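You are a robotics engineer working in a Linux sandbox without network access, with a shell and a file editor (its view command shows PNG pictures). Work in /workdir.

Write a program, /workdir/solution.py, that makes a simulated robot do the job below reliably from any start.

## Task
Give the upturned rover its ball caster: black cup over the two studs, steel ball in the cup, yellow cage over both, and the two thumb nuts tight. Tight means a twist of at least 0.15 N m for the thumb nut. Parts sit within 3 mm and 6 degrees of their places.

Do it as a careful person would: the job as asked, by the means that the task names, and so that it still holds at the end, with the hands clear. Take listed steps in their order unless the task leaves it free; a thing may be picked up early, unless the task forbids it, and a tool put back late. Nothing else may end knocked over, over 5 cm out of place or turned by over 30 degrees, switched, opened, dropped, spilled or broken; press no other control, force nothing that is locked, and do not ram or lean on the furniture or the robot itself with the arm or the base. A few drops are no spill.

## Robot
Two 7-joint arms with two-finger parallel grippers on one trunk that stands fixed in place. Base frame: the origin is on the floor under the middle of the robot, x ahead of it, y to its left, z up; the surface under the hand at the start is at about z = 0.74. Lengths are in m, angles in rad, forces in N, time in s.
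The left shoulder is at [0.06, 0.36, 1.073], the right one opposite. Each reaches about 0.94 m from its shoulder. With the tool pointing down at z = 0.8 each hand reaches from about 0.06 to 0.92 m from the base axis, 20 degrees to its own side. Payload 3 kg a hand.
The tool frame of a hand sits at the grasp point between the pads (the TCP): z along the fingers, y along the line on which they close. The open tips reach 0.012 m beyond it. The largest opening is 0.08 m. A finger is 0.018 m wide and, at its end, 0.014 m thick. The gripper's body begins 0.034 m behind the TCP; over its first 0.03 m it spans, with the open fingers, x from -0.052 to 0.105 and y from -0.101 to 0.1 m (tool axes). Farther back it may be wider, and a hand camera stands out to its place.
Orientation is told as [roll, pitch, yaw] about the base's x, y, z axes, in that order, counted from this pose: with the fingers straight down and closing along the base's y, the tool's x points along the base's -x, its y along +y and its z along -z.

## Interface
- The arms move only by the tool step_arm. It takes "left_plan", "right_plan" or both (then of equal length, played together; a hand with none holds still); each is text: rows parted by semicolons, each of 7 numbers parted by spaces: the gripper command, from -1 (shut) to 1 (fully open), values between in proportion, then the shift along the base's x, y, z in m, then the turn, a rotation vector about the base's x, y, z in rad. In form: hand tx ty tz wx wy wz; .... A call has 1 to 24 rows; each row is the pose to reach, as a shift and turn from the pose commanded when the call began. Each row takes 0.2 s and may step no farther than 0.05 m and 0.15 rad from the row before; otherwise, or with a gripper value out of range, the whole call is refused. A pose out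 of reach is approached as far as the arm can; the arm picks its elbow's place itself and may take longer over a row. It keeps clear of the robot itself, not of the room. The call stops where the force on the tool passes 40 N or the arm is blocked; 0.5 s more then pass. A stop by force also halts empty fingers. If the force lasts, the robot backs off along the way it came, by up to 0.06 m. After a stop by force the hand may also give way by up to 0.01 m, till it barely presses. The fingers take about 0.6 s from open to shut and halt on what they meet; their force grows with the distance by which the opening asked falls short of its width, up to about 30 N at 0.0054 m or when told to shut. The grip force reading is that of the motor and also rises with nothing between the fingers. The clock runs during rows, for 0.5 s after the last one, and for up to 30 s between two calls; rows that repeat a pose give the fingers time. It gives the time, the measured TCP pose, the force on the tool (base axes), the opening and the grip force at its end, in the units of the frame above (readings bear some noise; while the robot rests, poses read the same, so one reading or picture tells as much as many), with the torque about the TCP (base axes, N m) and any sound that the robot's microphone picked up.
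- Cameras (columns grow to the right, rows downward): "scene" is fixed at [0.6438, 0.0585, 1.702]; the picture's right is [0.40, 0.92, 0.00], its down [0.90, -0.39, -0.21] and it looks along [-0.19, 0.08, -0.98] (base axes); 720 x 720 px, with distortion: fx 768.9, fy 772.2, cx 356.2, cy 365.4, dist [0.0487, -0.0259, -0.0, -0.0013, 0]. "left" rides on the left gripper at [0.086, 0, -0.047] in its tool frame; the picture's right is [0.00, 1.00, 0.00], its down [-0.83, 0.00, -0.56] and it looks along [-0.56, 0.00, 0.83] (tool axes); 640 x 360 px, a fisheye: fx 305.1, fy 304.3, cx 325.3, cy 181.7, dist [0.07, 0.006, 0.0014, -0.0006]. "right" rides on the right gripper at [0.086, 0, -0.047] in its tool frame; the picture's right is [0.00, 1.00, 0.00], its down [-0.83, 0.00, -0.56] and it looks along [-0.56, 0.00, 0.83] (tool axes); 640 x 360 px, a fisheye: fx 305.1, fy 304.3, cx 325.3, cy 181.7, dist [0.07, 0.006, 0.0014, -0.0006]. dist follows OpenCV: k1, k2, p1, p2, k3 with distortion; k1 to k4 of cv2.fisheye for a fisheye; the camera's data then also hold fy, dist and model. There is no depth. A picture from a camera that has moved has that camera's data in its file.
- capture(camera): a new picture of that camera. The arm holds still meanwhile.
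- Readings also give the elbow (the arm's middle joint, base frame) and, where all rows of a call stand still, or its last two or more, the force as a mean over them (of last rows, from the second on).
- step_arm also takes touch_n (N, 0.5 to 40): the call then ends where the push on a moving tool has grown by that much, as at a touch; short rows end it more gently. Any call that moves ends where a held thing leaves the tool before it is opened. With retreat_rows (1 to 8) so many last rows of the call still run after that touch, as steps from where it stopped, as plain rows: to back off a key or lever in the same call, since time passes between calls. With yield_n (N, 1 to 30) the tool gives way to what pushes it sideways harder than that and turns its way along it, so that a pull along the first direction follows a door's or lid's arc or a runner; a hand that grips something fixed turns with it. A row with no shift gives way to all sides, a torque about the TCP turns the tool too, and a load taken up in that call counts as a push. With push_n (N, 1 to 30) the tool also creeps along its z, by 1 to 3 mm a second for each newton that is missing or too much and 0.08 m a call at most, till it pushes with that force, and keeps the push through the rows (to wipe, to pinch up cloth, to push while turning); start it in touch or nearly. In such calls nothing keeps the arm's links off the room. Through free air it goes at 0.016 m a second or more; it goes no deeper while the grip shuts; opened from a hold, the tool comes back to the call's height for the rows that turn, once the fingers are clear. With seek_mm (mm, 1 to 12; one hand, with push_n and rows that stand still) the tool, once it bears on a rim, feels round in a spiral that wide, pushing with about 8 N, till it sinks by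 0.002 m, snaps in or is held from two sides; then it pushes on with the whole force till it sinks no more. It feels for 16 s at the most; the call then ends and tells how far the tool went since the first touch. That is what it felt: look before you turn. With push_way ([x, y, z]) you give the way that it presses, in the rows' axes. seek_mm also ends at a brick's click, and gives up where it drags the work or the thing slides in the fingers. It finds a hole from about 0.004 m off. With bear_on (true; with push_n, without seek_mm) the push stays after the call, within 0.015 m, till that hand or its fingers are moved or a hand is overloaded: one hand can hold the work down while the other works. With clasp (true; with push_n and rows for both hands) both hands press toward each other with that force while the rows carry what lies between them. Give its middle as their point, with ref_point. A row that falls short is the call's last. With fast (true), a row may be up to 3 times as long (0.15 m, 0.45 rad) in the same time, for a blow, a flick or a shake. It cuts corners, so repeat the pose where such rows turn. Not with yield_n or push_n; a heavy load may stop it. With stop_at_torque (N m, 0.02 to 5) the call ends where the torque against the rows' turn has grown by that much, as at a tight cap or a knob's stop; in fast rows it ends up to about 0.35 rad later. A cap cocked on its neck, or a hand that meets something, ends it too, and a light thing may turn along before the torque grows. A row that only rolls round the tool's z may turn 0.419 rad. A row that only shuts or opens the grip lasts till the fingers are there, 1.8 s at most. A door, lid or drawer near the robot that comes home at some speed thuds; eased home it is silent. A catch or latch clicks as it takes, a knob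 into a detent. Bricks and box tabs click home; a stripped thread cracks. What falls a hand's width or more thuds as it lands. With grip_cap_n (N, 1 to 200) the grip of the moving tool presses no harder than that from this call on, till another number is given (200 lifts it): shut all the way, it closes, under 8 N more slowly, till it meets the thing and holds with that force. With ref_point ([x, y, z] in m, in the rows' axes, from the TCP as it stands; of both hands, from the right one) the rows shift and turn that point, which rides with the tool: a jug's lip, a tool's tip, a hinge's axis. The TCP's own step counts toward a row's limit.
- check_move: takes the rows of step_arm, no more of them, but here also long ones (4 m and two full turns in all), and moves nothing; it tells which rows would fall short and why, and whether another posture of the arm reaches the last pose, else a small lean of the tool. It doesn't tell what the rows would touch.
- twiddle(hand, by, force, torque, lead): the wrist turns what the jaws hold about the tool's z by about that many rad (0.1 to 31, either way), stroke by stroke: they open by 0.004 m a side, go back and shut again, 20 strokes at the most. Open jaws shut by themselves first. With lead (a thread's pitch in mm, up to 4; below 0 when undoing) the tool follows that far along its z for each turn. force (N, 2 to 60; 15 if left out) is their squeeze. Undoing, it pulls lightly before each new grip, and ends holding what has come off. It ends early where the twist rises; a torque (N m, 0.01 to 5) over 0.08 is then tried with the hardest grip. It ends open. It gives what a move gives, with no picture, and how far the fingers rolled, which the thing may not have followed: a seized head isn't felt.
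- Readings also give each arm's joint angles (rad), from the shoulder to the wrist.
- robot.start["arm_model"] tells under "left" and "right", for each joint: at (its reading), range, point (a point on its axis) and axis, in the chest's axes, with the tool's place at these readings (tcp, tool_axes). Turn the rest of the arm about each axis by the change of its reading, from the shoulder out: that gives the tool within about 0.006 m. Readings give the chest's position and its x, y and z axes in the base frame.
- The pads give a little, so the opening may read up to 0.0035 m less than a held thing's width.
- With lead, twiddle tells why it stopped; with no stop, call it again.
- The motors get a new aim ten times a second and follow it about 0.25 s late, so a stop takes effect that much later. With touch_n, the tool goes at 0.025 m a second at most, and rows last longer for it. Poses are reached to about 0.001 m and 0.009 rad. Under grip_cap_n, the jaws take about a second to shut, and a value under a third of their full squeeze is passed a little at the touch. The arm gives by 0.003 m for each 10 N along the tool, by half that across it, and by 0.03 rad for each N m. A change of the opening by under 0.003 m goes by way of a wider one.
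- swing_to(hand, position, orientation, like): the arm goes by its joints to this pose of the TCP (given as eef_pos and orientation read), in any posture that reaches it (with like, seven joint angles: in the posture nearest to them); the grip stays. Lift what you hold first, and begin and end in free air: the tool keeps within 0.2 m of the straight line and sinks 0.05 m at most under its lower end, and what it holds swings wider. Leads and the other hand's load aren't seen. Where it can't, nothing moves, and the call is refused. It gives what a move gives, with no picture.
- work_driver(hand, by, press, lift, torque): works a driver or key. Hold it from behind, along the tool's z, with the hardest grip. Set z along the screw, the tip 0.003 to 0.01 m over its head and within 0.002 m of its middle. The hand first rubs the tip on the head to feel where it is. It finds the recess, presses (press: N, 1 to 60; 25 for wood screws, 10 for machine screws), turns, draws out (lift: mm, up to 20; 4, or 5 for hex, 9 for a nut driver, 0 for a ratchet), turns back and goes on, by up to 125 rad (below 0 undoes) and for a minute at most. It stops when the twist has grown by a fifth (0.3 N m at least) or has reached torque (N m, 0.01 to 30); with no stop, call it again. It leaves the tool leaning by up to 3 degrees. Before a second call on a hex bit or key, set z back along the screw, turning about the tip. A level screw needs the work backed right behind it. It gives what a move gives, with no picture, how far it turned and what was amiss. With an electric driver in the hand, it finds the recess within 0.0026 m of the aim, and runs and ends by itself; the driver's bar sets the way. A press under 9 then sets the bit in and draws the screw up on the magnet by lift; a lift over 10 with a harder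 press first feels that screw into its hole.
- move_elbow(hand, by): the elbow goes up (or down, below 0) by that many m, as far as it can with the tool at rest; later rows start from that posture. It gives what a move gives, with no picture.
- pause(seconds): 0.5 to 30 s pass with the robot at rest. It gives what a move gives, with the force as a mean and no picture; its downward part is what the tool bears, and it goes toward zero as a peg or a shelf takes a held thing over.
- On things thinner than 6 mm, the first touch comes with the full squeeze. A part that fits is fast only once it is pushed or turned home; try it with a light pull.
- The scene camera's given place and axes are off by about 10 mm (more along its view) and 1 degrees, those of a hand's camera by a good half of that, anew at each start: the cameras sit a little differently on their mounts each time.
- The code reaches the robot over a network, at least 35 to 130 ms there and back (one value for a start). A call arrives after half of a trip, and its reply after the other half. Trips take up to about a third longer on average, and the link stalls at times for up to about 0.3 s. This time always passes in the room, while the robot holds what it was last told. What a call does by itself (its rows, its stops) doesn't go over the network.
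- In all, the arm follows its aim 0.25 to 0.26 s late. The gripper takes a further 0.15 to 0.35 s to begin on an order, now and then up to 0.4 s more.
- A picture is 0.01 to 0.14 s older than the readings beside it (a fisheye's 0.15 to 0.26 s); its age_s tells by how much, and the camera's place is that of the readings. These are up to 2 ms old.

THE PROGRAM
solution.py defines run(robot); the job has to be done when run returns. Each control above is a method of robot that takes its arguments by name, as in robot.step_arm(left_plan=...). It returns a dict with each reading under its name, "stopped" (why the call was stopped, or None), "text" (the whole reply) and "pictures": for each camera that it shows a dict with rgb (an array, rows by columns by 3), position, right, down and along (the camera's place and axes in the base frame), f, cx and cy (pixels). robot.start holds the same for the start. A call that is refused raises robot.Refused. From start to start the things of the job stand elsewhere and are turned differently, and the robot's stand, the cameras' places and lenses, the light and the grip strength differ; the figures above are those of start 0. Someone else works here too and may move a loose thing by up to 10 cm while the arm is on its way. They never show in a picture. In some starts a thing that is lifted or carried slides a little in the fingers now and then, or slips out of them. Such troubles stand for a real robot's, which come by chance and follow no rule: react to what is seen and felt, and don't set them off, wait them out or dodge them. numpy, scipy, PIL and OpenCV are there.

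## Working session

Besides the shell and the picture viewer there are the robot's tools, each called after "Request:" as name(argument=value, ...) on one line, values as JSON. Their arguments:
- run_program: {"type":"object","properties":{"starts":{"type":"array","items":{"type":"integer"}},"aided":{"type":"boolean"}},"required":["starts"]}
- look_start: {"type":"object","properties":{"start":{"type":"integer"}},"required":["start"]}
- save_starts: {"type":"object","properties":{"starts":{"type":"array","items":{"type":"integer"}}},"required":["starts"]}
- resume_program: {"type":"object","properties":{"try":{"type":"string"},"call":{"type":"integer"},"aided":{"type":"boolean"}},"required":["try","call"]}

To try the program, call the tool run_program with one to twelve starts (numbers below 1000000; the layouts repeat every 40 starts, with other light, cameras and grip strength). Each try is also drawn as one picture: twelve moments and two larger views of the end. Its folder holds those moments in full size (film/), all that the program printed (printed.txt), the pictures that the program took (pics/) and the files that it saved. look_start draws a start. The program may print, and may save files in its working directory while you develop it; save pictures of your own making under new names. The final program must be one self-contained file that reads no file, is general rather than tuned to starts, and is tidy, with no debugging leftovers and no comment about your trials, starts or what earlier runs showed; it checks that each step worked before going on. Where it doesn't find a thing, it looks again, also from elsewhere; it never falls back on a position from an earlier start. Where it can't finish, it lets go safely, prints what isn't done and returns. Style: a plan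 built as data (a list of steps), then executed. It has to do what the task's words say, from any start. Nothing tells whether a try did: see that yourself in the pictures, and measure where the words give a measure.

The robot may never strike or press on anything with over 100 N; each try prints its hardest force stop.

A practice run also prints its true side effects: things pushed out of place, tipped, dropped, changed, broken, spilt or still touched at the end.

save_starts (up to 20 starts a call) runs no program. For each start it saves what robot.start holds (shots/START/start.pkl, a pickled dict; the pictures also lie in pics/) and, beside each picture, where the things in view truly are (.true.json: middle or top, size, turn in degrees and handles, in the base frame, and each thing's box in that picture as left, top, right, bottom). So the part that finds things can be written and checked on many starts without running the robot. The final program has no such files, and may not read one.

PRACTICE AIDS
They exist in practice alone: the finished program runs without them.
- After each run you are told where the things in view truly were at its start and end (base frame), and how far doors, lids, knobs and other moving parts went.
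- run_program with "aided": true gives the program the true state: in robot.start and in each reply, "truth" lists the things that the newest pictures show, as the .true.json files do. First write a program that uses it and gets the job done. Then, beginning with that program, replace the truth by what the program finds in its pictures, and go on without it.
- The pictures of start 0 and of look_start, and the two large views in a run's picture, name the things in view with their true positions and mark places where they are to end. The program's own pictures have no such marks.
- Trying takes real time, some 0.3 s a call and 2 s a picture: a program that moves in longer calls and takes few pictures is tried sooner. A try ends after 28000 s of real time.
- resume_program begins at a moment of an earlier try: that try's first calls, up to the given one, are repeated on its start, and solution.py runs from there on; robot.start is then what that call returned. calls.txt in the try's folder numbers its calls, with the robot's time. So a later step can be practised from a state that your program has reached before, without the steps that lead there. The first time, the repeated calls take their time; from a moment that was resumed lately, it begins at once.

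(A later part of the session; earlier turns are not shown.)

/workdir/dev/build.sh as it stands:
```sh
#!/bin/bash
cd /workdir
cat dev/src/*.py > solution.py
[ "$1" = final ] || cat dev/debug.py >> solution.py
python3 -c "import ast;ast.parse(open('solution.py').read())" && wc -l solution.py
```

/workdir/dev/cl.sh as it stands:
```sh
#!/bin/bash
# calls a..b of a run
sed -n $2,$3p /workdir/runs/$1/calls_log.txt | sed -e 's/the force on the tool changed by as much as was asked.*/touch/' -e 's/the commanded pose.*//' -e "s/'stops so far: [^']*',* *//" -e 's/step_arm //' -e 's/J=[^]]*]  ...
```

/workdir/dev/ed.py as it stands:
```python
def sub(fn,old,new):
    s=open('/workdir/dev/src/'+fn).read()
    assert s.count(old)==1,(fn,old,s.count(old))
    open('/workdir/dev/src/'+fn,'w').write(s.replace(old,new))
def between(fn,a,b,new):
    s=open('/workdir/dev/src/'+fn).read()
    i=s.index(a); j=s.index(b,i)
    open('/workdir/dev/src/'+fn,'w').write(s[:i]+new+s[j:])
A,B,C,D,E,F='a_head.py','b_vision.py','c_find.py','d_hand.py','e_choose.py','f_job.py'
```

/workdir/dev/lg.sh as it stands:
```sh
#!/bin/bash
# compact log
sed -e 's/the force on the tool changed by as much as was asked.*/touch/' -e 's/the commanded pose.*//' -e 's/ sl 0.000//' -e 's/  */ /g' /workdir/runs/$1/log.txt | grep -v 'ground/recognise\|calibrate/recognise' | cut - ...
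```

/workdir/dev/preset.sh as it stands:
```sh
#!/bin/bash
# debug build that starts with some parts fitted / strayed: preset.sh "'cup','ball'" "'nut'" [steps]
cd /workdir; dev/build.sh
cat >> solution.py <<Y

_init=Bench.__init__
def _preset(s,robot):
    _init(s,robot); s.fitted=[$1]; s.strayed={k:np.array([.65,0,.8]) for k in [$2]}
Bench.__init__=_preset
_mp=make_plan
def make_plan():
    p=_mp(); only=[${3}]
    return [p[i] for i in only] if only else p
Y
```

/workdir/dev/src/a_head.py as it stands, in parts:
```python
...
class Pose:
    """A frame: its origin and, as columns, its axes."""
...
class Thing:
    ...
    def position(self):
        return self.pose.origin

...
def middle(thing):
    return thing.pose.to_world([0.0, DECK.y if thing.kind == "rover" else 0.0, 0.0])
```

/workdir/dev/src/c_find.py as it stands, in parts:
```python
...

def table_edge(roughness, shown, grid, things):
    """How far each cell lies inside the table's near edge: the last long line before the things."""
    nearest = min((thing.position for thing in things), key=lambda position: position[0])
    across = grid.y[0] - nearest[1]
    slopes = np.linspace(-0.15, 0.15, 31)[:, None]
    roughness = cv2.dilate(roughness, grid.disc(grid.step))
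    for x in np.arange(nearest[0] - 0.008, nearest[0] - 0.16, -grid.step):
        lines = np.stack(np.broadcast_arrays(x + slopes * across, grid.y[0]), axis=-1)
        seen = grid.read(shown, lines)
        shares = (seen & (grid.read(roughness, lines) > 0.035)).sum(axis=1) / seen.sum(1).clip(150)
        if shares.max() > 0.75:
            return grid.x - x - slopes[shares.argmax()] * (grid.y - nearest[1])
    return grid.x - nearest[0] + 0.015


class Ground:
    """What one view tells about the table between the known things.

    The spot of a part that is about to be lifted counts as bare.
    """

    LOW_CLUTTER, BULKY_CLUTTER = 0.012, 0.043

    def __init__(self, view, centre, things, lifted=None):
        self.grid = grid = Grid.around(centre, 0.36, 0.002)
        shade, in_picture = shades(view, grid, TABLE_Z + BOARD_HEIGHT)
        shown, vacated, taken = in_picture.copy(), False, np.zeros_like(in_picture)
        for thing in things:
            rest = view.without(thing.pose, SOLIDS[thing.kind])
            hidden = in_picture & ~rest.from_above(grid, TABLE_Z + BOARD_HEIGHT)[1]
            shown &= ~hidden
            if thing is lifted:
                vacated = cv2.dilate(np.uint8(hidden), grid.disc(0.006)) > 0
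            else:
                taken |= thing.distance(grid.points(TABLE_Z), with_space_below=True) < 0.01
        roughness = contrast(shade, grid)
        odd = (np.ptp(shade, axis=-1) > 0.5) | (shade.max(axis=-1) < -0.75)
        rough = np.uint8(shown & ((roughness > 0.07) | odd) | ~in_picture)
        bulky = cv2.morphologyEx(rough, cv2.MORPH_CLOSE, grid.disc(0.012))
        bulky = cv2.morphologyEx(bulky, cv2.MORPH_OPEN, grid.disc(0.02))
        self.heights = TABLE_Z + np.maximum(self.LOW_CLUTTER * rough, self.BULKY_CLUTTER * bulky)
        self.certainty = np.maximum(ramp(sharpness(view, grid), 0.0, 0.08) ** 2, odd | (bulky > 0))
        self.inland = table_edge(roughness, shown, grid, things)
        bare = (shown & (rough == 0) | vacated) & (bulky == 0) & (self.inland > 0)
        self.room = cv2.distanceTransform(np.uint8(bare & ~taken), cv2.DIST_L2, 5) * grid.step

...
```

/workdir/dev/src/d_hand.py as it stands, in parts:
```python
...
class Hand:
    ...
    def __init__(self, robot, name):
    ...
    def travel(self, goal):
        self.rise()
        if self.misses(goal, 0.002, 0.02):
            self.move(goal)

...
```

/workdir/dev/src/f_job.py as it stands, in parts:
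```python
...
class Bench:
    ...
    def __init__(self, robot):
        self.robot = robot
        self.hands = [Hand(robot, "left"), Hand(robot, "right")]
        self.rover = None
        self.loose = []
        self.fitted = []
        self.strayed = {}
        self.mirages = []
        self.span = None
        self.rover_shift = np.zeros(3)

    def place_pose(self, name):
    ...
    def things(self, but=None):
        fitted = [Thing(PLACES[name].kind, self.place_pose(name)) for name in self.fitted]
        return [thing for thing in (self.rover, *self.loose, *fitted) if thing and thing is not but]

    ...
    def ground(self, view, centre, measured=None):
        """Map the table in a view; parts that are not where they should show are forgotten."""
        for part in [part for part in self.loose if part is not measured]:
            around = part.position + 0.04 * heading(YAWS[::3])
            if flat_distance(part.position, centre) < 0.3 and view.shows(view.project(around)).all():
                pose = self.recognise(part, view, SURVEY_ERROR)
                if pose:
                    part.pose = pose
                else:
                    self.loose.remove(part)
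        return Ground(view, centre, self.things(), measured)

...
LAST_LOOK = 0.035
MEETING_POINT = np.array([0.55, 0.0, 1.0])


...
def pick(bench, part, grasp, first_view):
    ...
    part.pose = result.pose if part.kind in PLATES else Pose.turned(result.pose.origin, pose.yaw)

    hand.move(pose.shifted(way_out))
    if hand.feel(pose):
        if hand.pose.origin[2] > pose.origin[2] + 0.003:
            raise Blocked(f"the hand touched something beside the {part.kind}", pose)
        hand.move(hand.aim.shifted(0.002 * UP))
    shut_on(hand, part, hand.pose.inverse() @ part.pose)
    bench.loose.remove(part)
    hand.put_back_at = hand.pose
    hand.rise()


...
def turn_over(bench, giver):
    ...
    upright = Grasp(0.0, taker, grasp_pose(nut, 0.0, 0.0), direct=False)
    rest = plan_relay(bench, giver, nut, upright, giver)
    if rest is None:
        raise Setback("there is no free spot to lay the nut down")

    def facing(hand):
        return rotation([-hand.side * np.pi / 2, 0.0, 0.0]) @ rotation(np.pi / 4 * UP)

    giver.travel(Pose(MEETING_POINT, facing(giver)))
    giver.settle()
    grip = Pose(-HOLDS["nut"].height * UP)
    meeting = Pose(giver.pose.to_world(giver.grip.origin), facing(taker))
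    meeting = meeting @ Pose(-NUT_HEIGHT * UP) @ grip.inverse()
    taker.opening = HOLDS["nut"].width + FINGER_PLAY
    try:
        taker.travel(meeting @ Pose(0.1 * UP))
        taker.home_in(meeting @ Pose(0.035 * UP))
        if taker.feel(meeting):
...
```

Request:
run_program(starts=[120,121,122,123,124,125,126,127,128,129,130,131])

```text
start 120: the program ran to its end; ended at 542 s after 308 calls; force stops 0; side effects: none; picture: runs/033_start120/film.png
truly, at the start (base frame, m): upturned rover middle [0.606, 0.011, 0.787], turned -80.0 degrees; caster cup middle [0.638, 0.35, 0.757], turned -90.0 degrees; steel ball middle [0.719, 0.167, 0.753], turned -3.0 degrees; caster cage middle [0.548, 0.35, 0.763], turned -90.0 degrees; thumb nut middle [0.483, 0.361, 0.746], turned -106.0 degrees; thumb nut middle [0.524, 0.154, 0.746], turned -86.0 degrees; caster parts board middle [0.59, 0.31, 0.745], turned -90.0 degrees; nine-hole beam middle [0.76, -0.21, 0.745], turned -28.0 degrees; model wheel middle [0.794, -0.05, 0.755], turned -58.0 degrees; model wheel middle [0.846, -0.11, 0.755], turned -62.0 degrees; wheels tray middle [0.82, -0.05, 0.76], turned -90.0 degrees; thirty-six-tooth gear middle [0.79, -0.29, 0.743], turned -90.0 degrees; model wheel middle [0.846, 0.01, 0.755], turned -52.0 degrees; memory stick middle [0.734, 0.484, 0.744], turned -70.0 degrees; fifteen-hole beam middle [0.778, 0.384, 0.749], turned -88.0 degrees; programming lead plug middle [0.731, 0.719, 0.968], turned -90.0 degrees
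truly, at the end (base frame, m): upturned rover middle [0.604, 0.013, 0.787], turned -81.0 degrees; caster cup middle [0.548, 0.003, 0.802], turned -81.0 degrees; steel ball middle [0.548, 0.003, 0.822], turned 6.0 degrees; caster cage middle [0.548, 0.004, 0.814], turned -80.0 degrees; thumb nut middle [0.556, -0.047, 0.808], turned 150.0 degrees; thumb nut middle [0.54, 0.055, 0.808], turned -97.0 degrees; caster parts board middle [0.59, 0.31, 0.745], turned -90.0 degrees
truly, parts that move: generator crank turns from 0 (shut) to 360 (open) degrees: -0 at the start, -0 to -0 on the way, -0 at the end; main mouse second button slides from 0 (shut) to 1 (open) mm: -0 at the start, -0 to -0 on the way, -0 at the end; main mouse wheel turns from 0 (shut) to 360 (open) degrees: -0 at the start, -0 to -0 on the way, -0 at the end; main mouse main button slides from 0 (shut) to 1 (open) mm: -0 at the start, -0 to -0 on the way, -0 at the end
  the first nut holds against 0.25 N m, 0.2 mm above the cage
  the second nut holds against 0.24 N m, 0.1 mm above the cage
The caster is fitted and both nuts are tight.

start 121: the program ran to its end; ended at 648 s after 375 calls; force stops 0; side effects: none; picture: runs/033_start121/film.png
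truly, at the start (base frame, m): upturned rover middle [0.653, -0.093, 0.787], turned -93.0 degrees; caster cup middle [0.705, 0.344, 0.757], turned -88.0 degrees; steel ball middle [0.662, 0.205, 0.758], turned -69.0 degrees; caster cage middle [0.615, 0.342, 0.763], turned -88.0 degrees; thumb nut middle [0.53, 0.355, 0.746], turned -179.0 degrees; thumb nut middle [0.754, 0.111, 0.746], turned 133.0 degrees; nine-hole beam middle [0.81, -0.21, 0.745], turned -28.0 degrees; caster parts board middle [0.658, 0.303, 0.745], turned -88.0 degrees; thirty-six-tooth gear middle [0.84, -0.29, 0.743], turned -90.0 degrees; model wheel middle [0.844, -0.05, 0.755], turned -58.0 degrees; model wheel middle [0.896, -0.11, 0.755], turned -62.0 degrees; wheels tray middle [0.87, -0.05, 0.76], turned -90.0 degrees; memory stick middle [0.784, 0.484, 0.744], turned -70.0 degrees; generator crank middle [0.913, -0.45, 0.823], turned to -0.0 degrees (shut 0.0, open 360.0); fifteen-hole beam middle [0.828, 0.384, 0.749], turned -88.0 degrees; programming lead plug middle [0.782, 0.719, 0.968], turned -90.0 degrees
truly, at the end (base frame, m): upturned rover middle [0.651, -0.091, 0.787], turned -95.0 degrees; caster cup middle [0.595, -0.086, 0.802], turned 85.0 degrees; steel ball middle [0.595, -0.086, 0.822], turned 13.0 degrees; caster cage middle [0.595, -0.086, 0.814], turned -95.0 degrees; thumb nut middle [0.591, -0.138, 0.808], turned 98.0 degrees; thumb nut middle [0.6, -0.034, 0.808], turned 29.0 degrees
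truly, parts that move: generator crank turns from 0 (shut) to 360 (open) degrees: -0 at the start, -0 to -0 on the way, -0 at the end; generator pinion turns from 0 (shut) to 360 (open) degrees: 0 at the start, 0 to 0 on the way, 0 at the end; top drawer slides from 0 (shut) to 380 (open) mm: 0 at the start, 0 to 0 on the way, 0 at the end; main mouse second button slides from 0 (shut) to 1 (open) mm: -0 at the start, -0 to -0 on the way, -0 at the end; main mouse wheel turns from 0 (shut) to 360 (open) degrees: -0 at the start, -0 to -0 on the way, -0 at the end; main mouse main button slides from 0 (shut) to 1 (open) mm: -0 at the start, -0 to -0 on the way, -0 at the end
  the cup is not where it was
  the cup slipped out
  the hand touched something beside the nut; choosing another grasp
  the first nut holds against 0.30 N m, 0.0 mm above the cage
  the second nut holds against 0.35 N m, 0.1 mm above the cage
The caster is fitted and both nuts are tight.

start 122: the program ran to its end; ended at 572 s after 332 calls; force stops 0; side effects: none; picture: runs/033_start122/film.png
truly, at the start (base frame, m): upturned rover middle [0.642, -0.072, 0.787], turned -99.0 degrees; caster cup middle [0.688, 0.25, 0.757], turned -90.0 degrees; steel ball middle [0.526, 0.075, 0.753], turned 59.0 degrees; caster cage middle [0.598, 0.25, 0.763], turned -90.0 degrees; thumb nut middle [0.773, 0.298, 0.746], turned -99.0 degrees; thumb nut middle [0.764, 0.248, 0.746], turned -174.0 degrees; caster parts board middle [0.64, 0.21, 0.745], turned -90.0 degrees; model wheel middle [0.844, -0.15, 0.755], turned -58.0 degrees; nine-hole beam middle [0.81, -0.31, 0.745], turned -28.0 degrees; memory stick middle [0.784, 0.384, 0.744], turned -70.0 degrees; wheels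 tray middle [0.87, -0.15, 0.76], turned -90.0 degrees; model wheel middle [0.896, -0.21, 0.755], turned -62.0 degrees; fifteen-hole beam middle [0.828, 0.284, 0.749], turned -88.0 degrees; main mouse middle [0.666, 0.574, 0.761], turned -48.0 degrees; programming lead plug middle [0.782, 0.619, 0.968], turned -90.0 degrees; model wheel middle [0.896, -0.09, 0.755], turned -52.0 degrees
truly, at the end (base frame, m): upturned rover middle [0.642, -0.072, 0.787], turned -99.0 degrees; caster cup middle [0.586, -0.063, 0.802], turned -99.0 degrees; steel ball middle [0.586, -0.063, 0.822], turned 65.0 degrees; caster cage middle [0.586, -0.063, 0.814], turned -99.0 degrees; thumb nut middle [0.578, -0.115, 0.808], turned 92.0 degrees; thumb nut middle [0.595, -0.012, 0.808], turned 109.0 degrees
truly, parts that move: main mouse second button slides from 0 (shut) to 1 (open) mm: -0 at the start, -0 to -0 on the way, -0 at the end; main mouse wheel turns from 0 (shut) to 360 (open) degrees: -0 at the start, -0 to -0 on the way, -0 at the end; main mouse main button slides from 0 (shut) to 1 (open) mm: -0 at the start, -0 to -0 on the way, -0 at the end; tower power button slides from 0 (shut) to 2 (open) mm: -0 at the start, -0 to -0 on the way, -0 at the end
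  the first nut holds against 0.27 N m, -0.2 mm above the cage
  the hand touched something beside the nut; choosing another grasp
  the second nut holds against 0.39 N m, 0.0 mm above the cage
The caster is fitted and both nuts are tight.

start 123: the program ran to its end; ended at 612 s after 345 calls; force stops 0; side effects: none; picture: runs/033_start123/film.png
truly, at the start (base frame, m): upturned rover middle [0.603, -0.108, 0.787], turned -163.0 degrees; caster cup middle [0.638, 0.2, 0.757], turned -90.0 degrees; steel ball middle [0.536, 0.102, 0.758], turned 52.0 degrees; caster cage middle [0.548, 0.2, 0.763], turned -90.0 degrees; thumb nut middle [0.71, 0.22, 0.746], turned -135.0 degrees; thumb nut middle [0.471, 0.093, 0.746], turned -44.0 degrees; model wheel middle [0.794, -0.2, 0.755], turned -58.0 degrees; caster parts board middle [0.59, 0.16, 0.745], turned -90.0 degrees; nine-hole beam middle [0.76, -0.36, 0.745], turned -28.0 degrees; wheels tray middle [0.82, -0.2, 0.76], turned -90.0 degrees; programming lead plug middle [0.732, 0.569, 0.968], turned -90.0 degrees; memory stick middle [0.734, 0.334, 0.744], turned -70.0 degrees; model wheel middle [0.846, -0.26, 0.755], turned -62.0 degrees; disc tray middle [0.808, 0.532, 1.036], slid to 0.0 (shut 0.0, open 0.14); tower power button middle [0.741, 0.53, 0.854], slid to -0.0 (shut 0.0, open 0.002); model wheel middle [0.846, -0.14, 0.755], turned -52.0 degrees
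truly, at the end (base frame, m): upturned rover middle [0.603, -0.105, 0.787], turned -163.0 degrees; caster cup middle [0.587, -0.052, 0.802], turned -163.0 degrees; steel ball middle [0.587, -0.052, 0.822], turned -67.0 degrees; caster cage middle [0.587, -0.051, 0.814], turned -163.0 degrees; thumb nut middle [0.537, -0.067, 0.808], turned 55.0 degrees; thumb nut middle [0.637, -0.036, 0.808], turned 131.0 degrees; main mouse middle [0.616, 0.524, 0.761], turned -48.0 degrees; hard mouse pad middle [0.587, 0.543, 0.741], turned -87.0 degrees; main mouse second button middle [0.646, 0.531, 0.767], slid to -0.0 (shut 0.0, open 0.001); tower power button middle [0.741, 0.53, 0.854], slid to -0.0 (shut 0.0, open 0.002)
truly, parts that move: disc tray slides from 0 (shut) to 140 (open) mm: 0 at the start, 0 to 0 on the way, 0 at the end; tower power button slides from 0 (shut) to 2 (open) mm: -0 at the start, -0 to -0 on the way, -0 at the end; main mouse main button slides from 0 (shut) to 1 (open) mm: -0 at the start, -0 to -0 on the way, -0 at the end; main mouse wheel turns from 0 (shut) to 360 (open) degrees: -0 at the start, -0 to -0 on the way, -0 at the end; main mouse second button slides from 0 (shut) to 1 (open) mm: -0 at the start, -0 to -0 on the way, -0 at the end
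  the cup is not where it was
  the first nut holds against 0.36 N m, 0.1 mm above the cage
  the second nut holds against 0.27 N m, 0.0 mm above the cage
The caster is fitted and both nuts are tight.

start 124: the program ran to its end; ended at 637 s after 362 calls; force stops 0; side effects: none; picture: runs/033_start124/film.png
truly, at the start (base frame, m): upturned rover middle [0.566, -0.069, 0.787], turned 6.0 degrees; caster cup middle [0.663, 0.218, 0.757], turned -90.0 degrees; steel ball middle [0.713, -0.053, 0.753], turned 79.0 degrees; caster cage middle [0.562, 0.182, 0.763], turned -83.0 degrees; thumb nut middle [0.622, 0.062, 0.751], turned 60.0 degrees; thumb nut middle [0.49, 0.077, 0.746], turned -109.0 degrees; eject button middle [0.741, 0.521, 1.014], slid to -0.0 (shut 0.0, open 0.002); caster parts board middle [0.615, 0.178, 0.745], turned -90.0 degrees; fifteen-hole beam middle [0.778, 0.284, 0.749], turned -88.0 degrees; memory stick middle [0.734, 0.384, 0.744], turned -70.0 degrees; eleven-hole beam middle [0.806, 0.29, 0.749], turned -91.0 degrees; forty-tooth gear middle [0.78, 0.129, 0.747], turned -126.0 degrees; beams tray middle [0.82, 0.29, 0.76], turned -90.0 degrees; disc tray middle [0.808, 0.582, 1.036], slid to 0.0 (shut 0.0, open 0.14); programming lead plug middle [0.731, 0.619, 0.968], turned -90.0 degrees; thirteen-hole beam middle [0.834, 0.299, 0.749], turned -91.0 degrees
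truly, at the end (base frame, m): upturned rover middle [0.564, -0.069, 0.787], turned 5.0 degrees; caster cup middle [0.569, -0.125, 0.802], turned 5.0 degrees; steel ball middle [0.569, -0.125, 0.822], turned 52.0 degrees; caster cage middle [0.569, -0.125, 0.814], turned -175.0 degrees; thumb nut middle [0.62, -0.12, 0.808], turned -56.0 degrees; thumb nut middle [0.517, -0.129, 0.808], turned -61.0 degrees; main mouse middle [0.616, 0.574, 0.761], turned -48.0 degrees; hard mouse pad middle [0.587, 0.593, 0.741], turned -87.0 degrees; main mouse second button middle [0.646, 0.581, 0.767], slid to -0.0 (shut 0.0, open 0.001)
truly, parts that move: eject button slides from 0 (shut) to 2 (open) mm: -0 at the start, -0 to -0 on the way, -0 at the end; disc tray slides from 0 (shut) to 140 (open) mm: 0 at the start, 0 to 0 on the way, 0 at the end; main mouse main button slides from 0 (shut) to 1 (open) mm: -0 at the start, -0 to -0 on the way, -0 at the end; main mouse wheel turns from 0 (shut) to 360 (open) degrees: -0 at the start, -0 to -0 on the way, -0 at the end; main mouse second button slides from 0 (shut) to 1 (open) mm: -0 at the start, -0 to -0 on the way, -0 at the end
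  the cup slipped out
  the first nut holds against 0.25 N m, -0.1 mm above the cage
  the second nut holds against 0.32 N m, -0.1 mm above the cage
The caster is fitted and both nuts are tight.

start 125: the program ran to its end; ended at 1041 s after 647 calls; force stops 0; side effects: none; picture: runs/033_start125/film.png
truly, at the start (base frame, m): upturned rover middle [0.668, -0.159, 0.787], turned 85.0 degrees; caster cup middle [0.688, 0.25, 0.757], turned -90.0 degrees; steel ball middle [0.691, 0.014, 0.753], turned -169.0 degrees; caster cage middle [0.598, 0.25, 0.763], turned -90.0 degrees; thumb nut middle [0.76, 0.236, 0.746], turned 138.0 degrees; thumb nut middle [0.52, 0.314, 0.746], turned -19.0 degrees; caster parts board middle [0.64, 0.21, 0.745], turned -90.0 degrees; eject button middle [0.791, 0.521, 1.014], slid to -0.0 (shut 0.0, open 0.002); nine-hole beam middle [0.81, -0.31, 0.745], turned -28.0 degrees; model wheel middle [0.844, -0.15, 0.755], turned -58.0 degrees; wheels tray middle [0.87, -0.15, 0.76], turned -90.0 degrees; memory stick middle [0.784, 0.384, 0.744], turned -70.0 degrees; fifteen-hole beam middle [0.828, 0.284, 0.749], turned -88.0 degrees; model wheel middle [0.896, -0.21, 0.755], turned -62.0 degrees; thirty-six-tooth gear middle [0.84, -0.39, 0.743], turned -90.0 degrees; forty-tooth gear middle [0.83, 0.129, 0.747], turned -126.0 degrees
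truly, at the end (base frame, m): upturned rover middle [0.669, -0.162, 0.787], turned 85.0 degrees; caster cup middle [0.725, -0.168, 0.802], turned 85.0 degrees; steel ball middle [0.725, -0.168, 0.822], turned 141.0 degrees; caster cage middle [0.725, -0.168, 0.814], turned -95.0 degrees; thumb nut middle [0.72, -0.219, 0.808], turned 107.0 degrees; thumb nut middle [0.541, 0.027, 0.746], turned 151.0 degrees
truly, parts that move: eject button slides from 0 (shut) to 2 (open) mm: -0 at the start, -0 to -0 on the way, -0 at the end; generator crank turns from 0 (shut) to 360 (open) degrees: -0 at the start, -0 to -0 on the way, -0 at the end; main mouse second button slides from 0 (shut) to 1 (open) mm: -0 at the start, -0 to -0 on the way, -0 at the end; main mouse wheel turns from 0 (shut) to 360 (open) degrees: -0 at the start, -0 to -0 on the way, -0 at the end; main mouse main button slides from 0 (shut) to 1 (open) mm: -0 at the start, -0 to -0 on the way, -0 at the end
  the first nut holds against 0.25 N m, -0.2 mm above the cage
  the nut slipped out
  the nut slipped out
  there is no free spot to lay the nut down
  there is no free spot to lay the nut down
  there is no free spot to lay the nut down
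  there is no free spot to lay the nut down
  there is no free spot to lay the nut down
  the nut slipped out
Not done: put the second nut on its stud; tighten the second nut

start 126: the program ran to its end; ended at 906 s after 520 calls; force stops 0; side effects: none; picture: runs/033_start126/film.png
truly, at the start (base frame, m): upturned rover middle [0.807, -0.08, 0.787], turned 8.0 degrees; caster cup middle [0.836, 0.307, 0.757], turned -91.0 degrees; steel ball middle [0.744, 0.073, 0.753], turned 114.0 degrees; caster cage middle [0.746, 0.309, 0.763], turned -91.0 degrees; thumb nut middle [0.915, 0.296, 0.746], turned -133.0 degrees; thumb nut middle [0.734, 0.206, 0.751], turned 18.0 degrees; caster parts board middle [0.787, 0.268, 0.745], turned -91.0 degrees; eject button middle [0.941, 0.571, 1.014], slid to -0.0 (shut 0.0, open 0.002)
truly, at the end (base frame, m): upturned rover middle [0.798, -0.086, 0.787], turned 3.0 degrees; caster cup middle [0.801, -0.142, 0.802], turned 4.0 degrees; steel ball middle [0.801, -0.142, 0.822], turned 161.0 degrees; caster cage middle [0.801, -0.142, 0.814], turned 4.0 degrees; thumb nut middle [0.853, -0.139, 0.808], turned -126.0 degrees; thumb nut middle [0.749, -0.145, 0.808], turned -53.0 degrees
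truly, parts that move: eject button slides from 0 (shut) to 2 (open) mm: -0 at the start, -0 to -0 on the way, -0 at the end; main mouse second button slides from 0 (shut) to 1 (open) mm: -0 at the start, -0 to -0 on the way, -0 at the end; main mouse wheel turns from 0 (shut) to 360 (open) degrees: -0 at the start, -0 to -0 on the way, -0 at the end; main mouse main button slides from 0 (shut) to 1 (open) mm: -0 at the start, -0 to -0 on the way, -0 at the end; tower power button slides from 0 (shut) to 2 (open) mm: -0 at the start, -0 to -0 on the way, -0 at the end; top drawer slides from 0 (shut) to 380 (open) mm: 0 at the start, 0 to 0 on the way, 0 at the end; generator crank turns from 0 (shut) to 360 (open) degrees: -0 at the start, -0 to -0 on the way, -0 at the end; generator pinion turns from 0 (shut) to 360 (open) degrees: 0 at the start, 0 to 0 on the way, 0 at the end
  the cup is not where it was
  the first nut holds against 0.30 N m, -0.1 mm above the cage
  the second nut holds against 0.29 N m, 0.0 mm above the cage
The caster is fitted and both nuts are tight.

start 127: the program ran to its end; ended at 560 s after 327 calls; force stops 0; side effects: none; picture: runs/033_start127/film.png
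truly, at the start (base frame, m): upturned rover middle [0.73, -0.039, 0.787], turned -92.0 degrees; caster cup middle [0.694, 0.36, 0.757], turned 113.0 degrees; steel ball middle [0.689, 0.227, 0.758], turned 87.0 degrees; caster cage middle [0.617, 0.314, 0.763], turned -84.0 degrees; thumb nut middle [0.656, 0.092, 0.746], turned 98.0 degrees; thumb nut middle [0.591, 0.07, 0.746], turned 169.0 degrees; caster parts board middle [0.682, 0.301, 0.745], turned -83.0 degrees; eject button middle [0.841, 0.571, 1.014], slid to -0.0 (shut 0.0, open 0.002); memory stick middle [0.834, 0.434, 0.744], turned -70.0 degrees; fifteen-hole beam middle [0.878, 0.334, 0.749], turned -88.0 degrees; eleven-hole beam middle [0.906, 0.34, 0.749], turned -91.0 degrees; forty-tooth gear middle [0.88, 0.179, 0.747], turned -126.0 degrees; beams tray middle [0.92, 0.34, 0.76], turned -90.0 degrees; thirteen-hole beam middle [0.934, 0.349, 0.749], turned -91.0 degrees; twenty-four-tooth gear middle [0.88, 0.12, 0.747], turned -50.0 degrees; programming lead plug middle [0.832, 0.669, 0.968], turned -90.0 degrees
truly, at the end (base frame, m): upturned rover middle [0.729, -0.038, 0.787], turned -93.0 degrees; caster cup middle [0.673, -0.035, 0.802], turned 87.0 degrees; steel ball middle [0.673, -0.035, 0.822], turned 146.0 degrees; caster cage middle [0.673, -0.035, 0.814], turned -93.0 degrees; thumb nut middle [0.677, 0.017, 0.808], turned 71.0 degrees; thumb nut middle [0.67, -0.087, 0.808], turned 67.0 degrees
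truly, parts that move: eject button slides from 0 (shut) to 2 (open) mm: -0 at the start, -0 to -0 on the way, -0 at the end; main mouse second button slides from 0 (shut) to 1 (open) mm: -0 at the start, -0 to -0 on the way, -0 at the end; main mouse wheel turns from 0 (shut) to 360 (open) degrees: -0 at the start, -0 to -0 on the way, -0 at the end; main mouse main button slides from 0 (shut) to 1 (open) mm: -0 at the start, -0 to -0 on the way, -0 at the end; tower power button slides from 0 (shut) to 2 (open) mm: -0 at the start, -0 to -0 on the way, -0 at the end
  the first nut holds against 0.31 N m, -0.0 mm above the cage
  the second nut holds against 0.26 N m, 0.1 mm above the cage
The caster is fitted and both nuts are tight.

start 128: the program ran to its end; ended at 634 s after 353 calls; force stops 0; side effects: none; picture: runs/033_start128/film.png
truly, at the start (base frame, m): upturned rover middle [0.662, -0.184, 0.787], turned 109.0 degrees; caster cup middle [0.668, 0.194, 0.757], turned -101.0 degrees; steel ball middle [0.758, 0.139, 0.753], turned 58.0 degrees; caster cage middle [0.598, 0.2, 0.763], turned -90.0 degrees; thumb nut middle [0.528, 0.224, 0.746], turned 151.0 degrees; thumb nut middle [0.757, -0.02, 0.746], turned -92.0 degrees; caster parts board middle [0.64, 0.16, 0.745], turned -90.0 degrees; model wheel middle [0.844, -0.2, 0.755], turned -58.0 degrees; nine-hole beam middle [0.81, -0.36, 0.745], turned -28.0 degrees; wheels tray middle [0.87, -0.2, 0.76], turned -90.0 degrees; programming lead plug middle [0.782, 0.569, 0.968], turned -90.0 degrees; memory stick middle [0.784, 0.334, 0.744], turned -70.0 degrees; model wheel middle [0.896, -0.26, 0.755], turned -62.0 degrees; disc tray middle [0.858, 0.532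, 1.036], slid to 0.0 (shut 0.0, open 0.14); tower power button middle [0.791, 0.53, 0.854], slid to -0.0 (shut 0.0, open 0.002); main mouse middle [0.666, 0.524, 0.761], turned -48.0 degrees
truly, at the end (base frame, m): upturned rover middle [0.659, -0.185, 0.787], turned 108.0 degrees; caster cup middle [0.712, -0.167, 0.802], turned 109.0 degrees; steel ball middle [0.712, -0.167, 0.822], turned 59.0 degrees; caster cage middle [0.712, -0.167, 0.814], turned 109.0 degrees; thumb nut middle [0.696, -0.118, 0.808], turned -132.0 degrees; thumb nut middle [0.729, -0.217, 0.808], turned -34.0 degrees; main mouse middle [0.666, 0.524, 0.761], turned -48.0 degrees; hard mouse pad middle [0.637, 0.543, 0.741], turned -87.0 degrees
truly, parts that move: disc tray slides from 0 (shut) to 140 (open) mm: 0 at the start, 0 to 0 on the way, 0 at the end; tower power button slides from 0 (shut) to 2 (open) mm: -0 at the start, -0 to -0 on the way, -0 at the end; main mouse main button slides from 0 (shut) to 1 (open) mm: -0 at the start, -0 to -0 on the way, -0 at the end; main mouse second button slides from 0 (shut) to 1 (open) mm: -0 at the start, -0 to -0 on the way, -0 at the end; main mouse wheel turns from 0 (shut) to 360 (open) degrees: -0 at the start, -0 to -0 on the way, -0 at the end
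  the first nut holds against 0.28 N m, -0.1 mm above the cage
  the second nut holds against 0.31 N m, -0.0 mm above the cage
The caster is fitted and both nuts are tight.

start 129: the program ran to its end; ended at 718 s after 420 calls; force stops 0; side effects: none; picture: runs/033_start129/film.png
truly, at the start (base frame, m): upturned rover middle [0.745, -0.165, 0.787], turned 45.0 degrees; caster cup middle [0.774, 0.16, 0.757], turned 99.0 degrees; steel ball middle [0.695, 0.004, 0.753], turned -171.0 degrees; caster cage middle [0.698, 0.2, 0.763], turned -90.0 degrees; thumb nut middle [0.874, 0.146, 0.746], turned -75.0 degrees; thumb nut middle [0.614, 0.097, 0.746], turned 71.0 degrees; caster parts board middle [0.74, 0.16, 0.745], turned -90.0 degrees; memory stick middle [0.884, 0.334, 0.744], turned -70.0 degrees; fifteen-hole beam middle [0.928, 0.234, 0.749], turned -88.0 degrees
truly, at the end (base frame, m): upturned rover middle [0.743, -0.168, 0.787], turned 43.0 degrees; caster cup middle [0.781, -0.209, 0.802], turned -137.0 degrees; steel ball middle [0.781, -0.209, 0.822], turned -130.0 degrees; caster cage middle [0.782, -0.209, 0.814], turned -137.0 degrees; thumb nut middle [0.819, -0.174, 0.808], turned 129.0 degrees; thumb nut middle [0.743, -0.244, 0.808], turned 97.0 degrees
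truly, parts that move: main mouse second button slides from 0 (shut) to 1 (open) mm: -0 at the start, -0 to -0 on the way, -0 at the end; main mouse wheel turns from 0 (shut) to 360 (open) degrees: -0 at the start, -0 to -0 on the way, -0 at the end; main mouse main button slides from 0 (shut) to 1 (open) mm: -0 at the start, -0 to -0 on the way, -0 at the end; tower power button slides from 0 (shut) to 2 (open) mm: -0 at the start, -0 to -0 on the way, -0 at the end
  the first nut holds against 0.26 N m, -0.0 mm above the cage
  the second nut holds against 0.25 N m, -0.2 mm above the cage
The caster is fitted and both nuts are tight.

start 130: the program ran to its end; ended at 730 s after 401 calls; force stops 0; side effects: none; picture: runs/033_start130/film.png
truly, at the start (base frame, m): upturned rover middle [0.69, -0.197, 0.787], turned 92.0 degrees; caster cup middle [0.688, 0.159, 0.757], turned -90.0 degrees; steel ball middle [0.543, -0.055, 0.753], turned 116.0 degrees; caster cage middle [0.598, 0.159, 0.763], turned -90.0 degrees; thumb nut middle [0.547, -0.187, 0.746], turned -111.0 degrees; thumb nut middle [0.65, -0.058, 0.746], turned 118.0 degrees; caster parts board middle [0.64, 0.119, 0.745], turned -90.0 degrees; forty-tooth gear middle [0.83, 0.029, 0.747], turned -126.0 degrees; twenty-four-tooth gear middle [0.83, -0.03, 0.747], turned -50.0 degrees; gears tray middle [0.86, -0.03, 0.76], turned -90.0 degrees; thirty-six-tooth gear middle [0.83, -0.089, 0.747], turned -78.0 degrees; fifteen-hole beam middle [0.828, 0.184, 0.749], turned -88.0 degrees; twenty-tooth gear middle [0.89, 0.029, 0.747], turned -111.0 degrees; forty-tooth gear middle [0.89, -0.03, 0.747], turned -95.0 degrees; eleven-hole beam middle [0.856, 0.19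, 0.749], turned -91.0 degrees; beams tray middle [0.87, 0.19, 0.76], turned -90.0 degrees
truly, at the end (base frame, m): upturned rover middle [0.686, -0.199, 0.787], turned 91.0 degrees; caster cup middle [0.742, -0.197, 0.802], turned 91.0 degrees; steel ball middle [0.742, -0.197, 0.822], turned -78.0 degrees; caster cage middle [0.742, -0.197, 0.814], turned -89.0 degrees; thumb nut middle [0.743, -0.249, 0.808], turned -35.0 degrees; thumb nut middle [0.741, -0.145, 0.808], turned -83.0 degrees; hard mouse pad middle [0.637, 0.493, 0.741], turned -87.0 degrees; main mouse middle [0.666, 0.474, 0.761], turned -48.0 degrees; main mouse main button middle [0.676, 0.503, 0.767], slid to -0.0 (shut 0.0, open 0.001); main mouse wheel middle [0.687, 0.493, 0.767], turned to -0.0 degrees (shut 0.0, open 360.0); main mouse second button middle [0.696, 0.481, 0.767], slid to -0.0 (shut 0.0, open 0.001)
truly, parts that move: eject button slides from 0 (shut) to 2 (open) mm: -0 at the start, -0 to -0 on the way, -0 at the end; main mouse main button slides from 0 (shut) to 1 (open) mm: -0 at the start, -0 to -0 on the way, -0 at the end; main mouse wheel turns from 0 (shut) to 360 (open) degrees: -0 at the start, -0 to -0 on the way, -0 at the end; main mouse second button slides from 0 (shut) to 1 (open) mm: -0 at the start, -0 to -0 on the way, -0 at the end; tower power button slides from 0 (shut) to 2 (open) mm: -0 at the start, -0 to -0 on the way, -0 at the end
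  the first nut holds against 0.21 N m, -0.0 mm above the cage
  the nut slipped out
  the second nut holds against 0.23 N m, 0.2 mm above the cage
The caster is fitted and both nuts are tight.

start 131: the program ran to its end; ended at 693 s after 375 calls; force stops 0; side effects: none; picture: runs/033_start131/film.png
truly, at the start (base frame, m): upturned rover middle [0.65, -0.131, 0.787], turned -52.0 degrees; caster cup middle [0.688, 0.2, 0.757], turned -90.0 degrees; steel ball middle [0.766, 0.265, 0.753], turned -70.0 degrees; caster cage middle [0.622, 0.162, 0.763], turned 85.0 degrees; thumb nut middle [0.522, 0.12, 0.746], turned -148.0 degrees; thumb nut middle [0.775, 0.166, 0.746], turned 7.0 degrees; eject button middle [0.791, 0.471, 1.014], slid to -0.0 (shut 0.0, open 0.002); programming lead plug middle [0.782, 0.569, 0.968], turned -90.0 degrees; caster parts board middle [0.64, 0.16, 0.745], turned -90.0 degrees; tower power button middle [0.791, 0.53, 0.854], slid to -0.0 (shut 0.0, open 0.002); main mouse middle [0.666, 0.524, 0.761], turned -48.0 degrees; memory stick middle [0.784, 0.334, 0.744], turned -70.0 degrees; main mouse second button middle [0.696, 0.531, 0.767], slid to -0.0 (shut 0.0, open 0.001); main mouse wheel middle [0.687, 0.543, 0.767], turned to -0.0 degrees (shut 0.0, open 360.0); main mouse main button middle [0.676, 0.553, 0.767], slid to -0.0 (shut 0.0, open 0.001); hard mouse pad middle [0.637, 0.543, 0.741], turned -87.0 degrees
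truly, at the end (base frame, m): upturned rover middle [0.651, -0.14, 0.787], turned -54.0 degrees; caster cup middle [0.606, -0.174, 0.802], turned -54.0 degrees; steel ball middle [0.606, -0.174, 0.822], turned -5.0 degrees; caster cage middle [0.606, -0.173, 0.814], turned -54.0 degrees; thumb nut middle [0.575, -0.13, 0.808], turned 143.0 degrees; thumb nut middle [0.636, -0.215, 0.808], turned 37.0 degrees; main mouse middle [0.666, 0.524, 0.761], turned -48.0 degrees; hard mouse pad middle [0.637, 0.543, 0.741], turned -87.0 degrees
truly, parts that move: eject button slides from 0 (shut) to 2 (open) mm: -0 at the start, -0 to -0 on the way, -0 at the end; tower power button slides from 0 (shut) to 2 (open) mm: -0 at the start, -0 to -0 on the way, -0 at the end; main mouse second button slides from 0 (shut) to 1 (open) mm: -0 at the start, -0 to -0 on the way, -0 at the end; main mouse wheel turns from 0 (shut) to 360 (open) degrees: -0 at the start, -0 to -0 on the way, -0 at the end; main mouse main button slides from 0 (shut) to 1 (open) mm: -0 at the start, -0 to -0 on the way, -0 at the end
  the cup stopped 15.5 mm from its seat; lining it up again
  the first nut holds against 0.30 N m, 0.1 mm above the cage
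  the second nut holds against 0.30 N m, 0.1 mm above the cage
The caster is fitted and both nuts are tight.
```

```bash
cd /workdir && dev/lg.sh 033_start125 160 | awk '/put the second nut/{f=1} f' | grep -v "tilted/\|trim_rover\|rover_in" | head -60
```

```text
put the second nut on its stud
 fit recognise/recognise rover ['506r'] sup 0.84 at [ 0.7245 -0.1644 0.79 ] yaw 1.501 moved [-2.2 0.3 0. ]
 fit recognise/recognise nut ['516r'] sup 0.88 at [0.5217 0.3137 0.7398] yaw -0.000 moved [ 0.4 1.5 -2.7]
 grasp #303 nut left cost 4.8 crowd 0.9 yaw -0.00 lean -0.00 direct False
 set down at [0.6095 0.1757 0.7565]
 fit fetch/pick nut ['516r', '533l'] sup 0.68 at [0.5205 0.313 0.7399] yaw -0.000 moved [-1.2 -0.7 0.1]
 #320 t=549.3 ["stopped in row 8 (left hand): touch
 fit recognise/recognise nut ['560r'] sup 0.88 at [0.6126 0.1779 0.7414] yaw -0.268 moved [ 0.3 0.6 -1.1]
 grasp #326 nut right cost 0.4 crowd 0.3 yaw 1.30 lean -0.00 direct True
 fit fetch/pick nut ['560r', '567r'] sup 0.78 at [0.6109 0.1766 0.7458] yaw -0.268 moved [-1.7 -1.3 4.3]
 #336 t=575.8 ['heard: thud', 'stopped in row 9 (right hand): the held thing left the tool; 
 the nut slipped out
 fit recognise/recognise rover ['590r'] sup 0.86 at [ 0.7245 -0.1644 0.79 ] yaw 1.501 moved [-1.6 0.7 0. ]
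 fit recognise/recognise nut ['599r'] sup 0.72 at [0.6456 0.019 0.7426] yaw -0.000 moved [-0.7 -0.5 0.1]
 grasp #354 nut right cost 0.8 crowd 0.6 yaw -1.05 lean 0.00 direct True
 fit fetch/pick nut ['599r', '609r'] sup 0.76 at [0.647 0.0197 0.7403] yaw 0.000 moved [ 1.4 0.7 -2.2]
 fit measure_grip/fit_in_hand nut ['620r'] sup 0.79 at [ 0.7289 -0.1109 0.8662] yaw 1.503 sl 0.003 moved [ 0.7 1.6 -0.4]
 #369 t=626.4 ["stopped in row 6 (right hand): touch
 set down at [0.743 0.0117 0.7565]
 #394 t=668.6 ['heard: thud', 'stopped in row 19 (left hand): the held thing left the tool; 
 the nut slipped out
 fit recognise/recognise rover ['690r'] sup 0.85 at [ 0.7244 -0.1647 0.79 ] yaw 1.501 moved [-1.5 0.6 0. ]
 fit recognise/recognise nut ['699r'] sup 0.91 at [ 0.552 -0.0154 0.741 ] yaw -0.000 moved [ 0. 0. -1.5]
 grasp #413 nut right cost 0.8 crowd 0.6 yaw 1.57 lean -0.00 direct True
 fit fetch/pick nut ['699r', '708r'] sup 0.95 at [ 0.5518 -0.0154 0.7404] yaw -0.000 moved [-0.2 0.1 -0.5]
 fit measure_grip/fit_in_hand nut ['717r'] sup 0.79 at [ 0.728 -0.1113 0.8666] yaw 1.499 sl 0.006 moved [ 0.5 1. -0.1]
 #430 t=724.5 ["stopped in row 5 (right hand): touch
 set down at None
 there is no free spot to lay the nut down
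 #442 t=744.6 ["stopped in row 8 (right hand): touch
 fit recognise/recognise nut ['759r'] sup 0.87 at [ 0.5497 -0.0157 0.7423] yaw 1.567 moved [-0.2 -0.2 -0.2]
 grasp #454 nut right cost 0.5 crowd 0.4 yaw -0.00 lean -0.00 direct True
 fit fetch/pick nut ['759r', '767r'] sup 0.79 at [ 0.5499 -0.0156 0.7409] yaw 1.567 moved [ 0.1 0.1 -1.4]
 fit measure_grip/fit_in_hand nut ['777r'] sup 0.81 at [ 0.7289 -0.1103 0.8663] yaw 1.497 sl 0.007 moved [ 0.6 1.6 -0.4]
 #473 t=786.6 ["stopped in row 6 (right hand): touch
 set down at None
 there is no free spot to lay the nut down
 #485 t=806.3 ["stopped in row 9 (right hand): touch
 fit recognise/recognise nut ['822r'] sup 0.93 at [ 0.5514 -0.0145 0.7421] yaw -0.002 moved [-0.1 -0.1 -0.4]
 grasp #497 nut right cost 0.6 crowd 0.5 yaw -0.00 lean -0.00 direct True
 fit fetch/pick nut ['822r', '830r'] sup 0.76 at [ 0.5515 -0.0143 0.7402] yaw -0.002 moved [ 0.1 0.2 -1.8]
 fit measure_grip/fit_in_hand nut ['840r'] sup 0.76 at [ 0.7267 -0.1128 0.8644] yaw 1.494 sl 0.002 moved [ 0.6 1.1 -0.3]
 #519 t=852.4 ["stopped in row 6 (right hand): touch
 set down at None
 there is no free spot to lay the nut down
 #531 t=872.3 ["stopped in row 9 (right hand): touch
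 fit recognise/recognise nut ['888r'] sup 0.87 at [ 0.5499 -0.0149 0.7423] yaw -0.016 moved [-0.1 -0.2 -0.2]
 grasp #543 nut right cost 0.6 crowd 0.5 yaw -0.02 lean -0.00 direct True
 fit fetch/pick nut ['888r', '896r'] sup 0.88 at [ 0.55 -0.0149 0.7405] yaw -0.016 moved [ 0.1 -0. -1.8]
 fit measure_grip/fit_in_hand nut ['906r'] sup 0.76 at [ 0.7297 -0.1157 0.865 ] yaw 1.480 sl 0.003 moved [ 0.8 1.2 -0.4]
 #564 t=917.3 ["stopped in row 6 (right hand): touch
 #565 t=918.6 ["stopped in row 4 (right hand): touch
 #566 t=921.6 ['the right tool went since the first touch: [-0.0003, 0.0, -0.0108]', 'stopped in row 2 (right hand): it sank and bears again, or is held from tw
 set down at None
 there is no free spot to lay the nut down
 #577 t=939.3 ["stopped in row 7 (right hand): touch
 fit recognise/recognise nut ['955r'] sup 0.93 at [ 0.5506 -0.0149 0.7424] yaw -0.016 moved [-0.2 -0.2 -0.1]
 grasp #589 nut right cost 0.6 crowd 0.5 yaw -0.02 lean -0.00 direct True
 fit fetch/pick nut ['955r', '963r'] sup 0.82 at [ 0.5507 -0.0146 0.7406] yaw -0.016 moved [ 0.1 0.2 -1.8]
 fit measure_grip/fit_in_hand nut ['974r'] sup 0.81 at [ 0.7312 -0.1155 0.8658] yaw 1.478 sl 0.010 moved [ 0.6 1.3 -0.3]
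```

View /workdir/runs/033_start125/film.png

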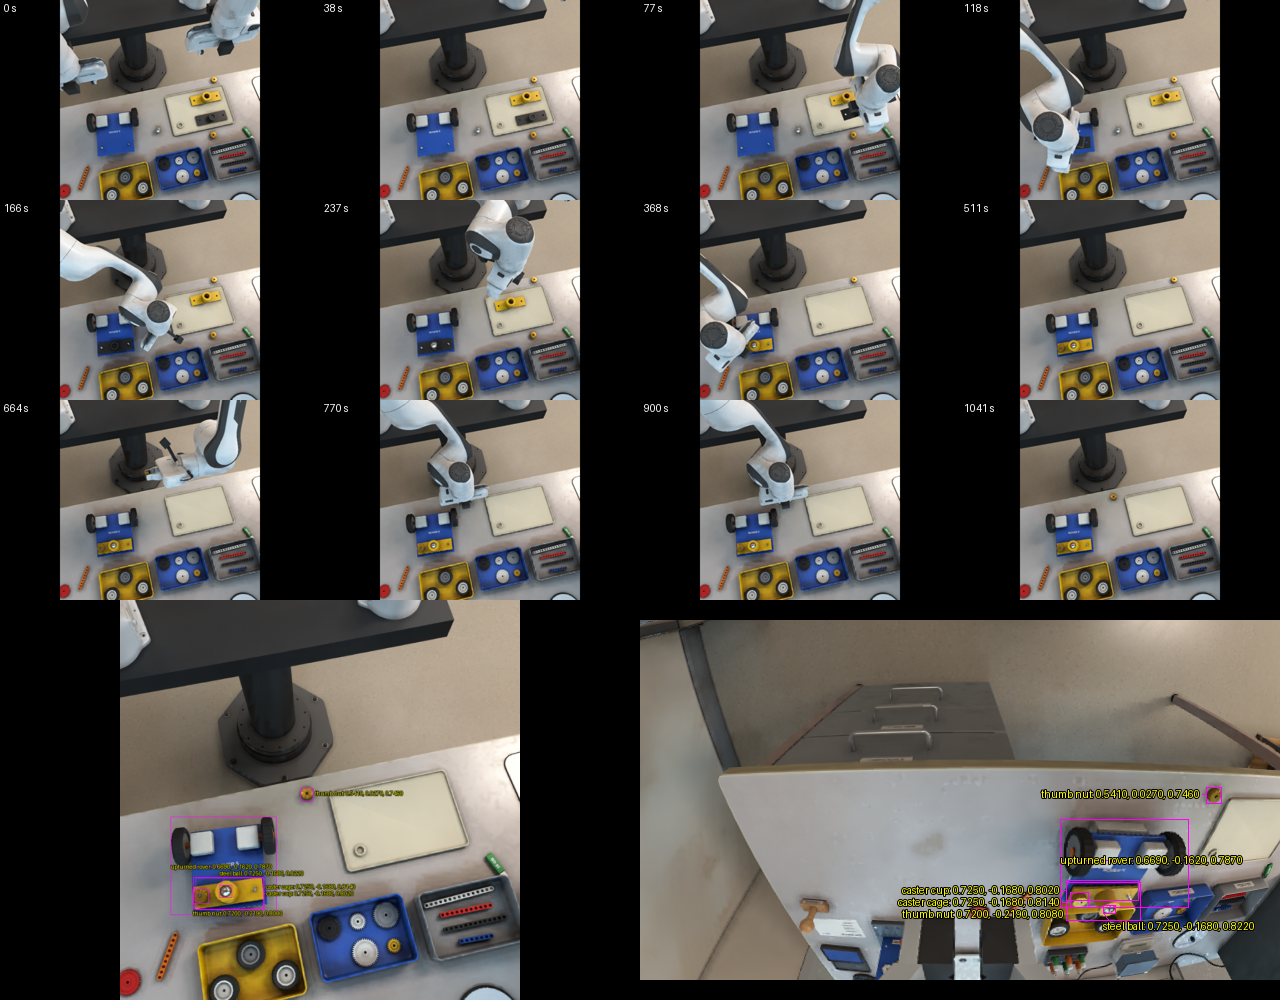

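```bash
cd /workdir/dev && python3 - <<'E'
from ed import *
sub(C,'''def table_edge(roughness, shown, grid, things):
    """How far each cell lies inside the table's near edge: the last long line before the things."""
    nearest = min((thing.position for thing in things), key=lambda position: position[0])
''','''def table_edge(roughness, shown, grid, spots):
    """How far each cell lies inside the table's near edge, the last long line before the spots."""
    nearest = min(spots, key=lambda spot: spot[0])
''')
sub(C,'''    The spot of a part that is about to be lifted counts as bare.
''','''    The table reaches at least to the things and to the spots where parts were picked up.
    The spot of a part that is about to be lifted counts as bare.
''')
sub(C,'''    def __init__(self, view, centre, things, lifted=None):''','''    def __init__(self, view, centre, things, spots, lifted=None):''')
sub(C,'''table_edge(roughness, shown, grid, things)
''','''table_edge(roughness, shown, grid, [*spots, *map(middle, things)])
''')
sub(F,'''        self.mirages = []
        self.span = None
''','''        self.mirages = []
        self.picked_at = []
        self.span = None
''')
sub(F,'''Ground(view, centre, self.things(), measured)''','''Ground(view, centre, self.things(), self.picked_at, measured)''')
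sub(F,'''    bench.loose.remove(part)
    hand.put_back_at = hand.pose
''','''    bench.loose.remove(part)
    bench.picked_at.append(part.position)
    hand.put_back_at = hand.pose
''')
sub(F,'''MEETING_POINT = np.array([0.55, 0.0, 1.0])
''','''FARTHEST_MEETING, MEETING_Z = 0.68, 0.99
''')
sub(F,'''    giver.travel(Pose(MEETING_POINT, facing(giver)))
''','''    over_the_table = [min(middle(bench.rover)[0], FARTHEST_MEETING), 0.0, MEETING_Z]
    giver.travel(Pose(over_the_table, facing(giver)))
''')
E
grep -n "Ground(" *.py src/*.py | head; ./preset.sh "'cup','ball','cage','first nut'" "'nut'" "0,6,7"; ./cl.sh 033_start125 392 398 170
```

```text
t15.py:24:            t,views,o=case(run,f); t.pose=Pose(*f['out']); G=Ground(views[0],t.position,[t]+o); S=Surroundings(t,o,G,(-1,1))
t18.py:15:g=Ground(views[0],centre,things)
t6.py:10:    t0=time.time(); G=Ground(v,np.array([.66,.06,0]),th); g=G.grid
src/f_job.py:216:        return Ground(view, centre, self.things(), self.picked_at, measured)
2161 solution.py
#392 t=659.2 {} right rows=13 p=[0.3779, -0.4193, 1.0802] o=[0.0, 0.002, 0.0] F=[0.0, -0.7, 1.1] T=[0.01, -0.01, -0.01] w=0.0362 []
#393 t=664.4 swing_to {'hand': 'right', 'position': [0.38, -0.42, 1.08], 'orientation': [0.0, 0.0, 0.0], 'like': [-0.19, -0.73, 0.0, 2.7, 0.0, 1.17, -0.19]} []
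#394 t=668.6 {} left rows=20 p=[0.698, 0.0136, 0.9088] o=[-0.34, 0.164, -0.888] F=[0.5, -0.2, -0.1] T=[0.05, -0.06, -0.02] w=0.0003 ['heard: thud', 'stopped in row 19 (le
#396 t=670.8 {} left rows=1 p=[0.6987, 0.0147, 0.9091] o=[-0.34, 0.164, -0.885] F=[0.0, 0.0, -0.4] T=[0.0, 0.02, 0.0] w=0.0077 []
#398 t=676.4 {} left rows=16 p=[0.3806, 0.4188, 1.0796] o=[-0.003, 0.004, -0.002] F=[0.0, -0.3, -0.1] T=[0.01, 0.02, -0.03] w=0.0077 []
```

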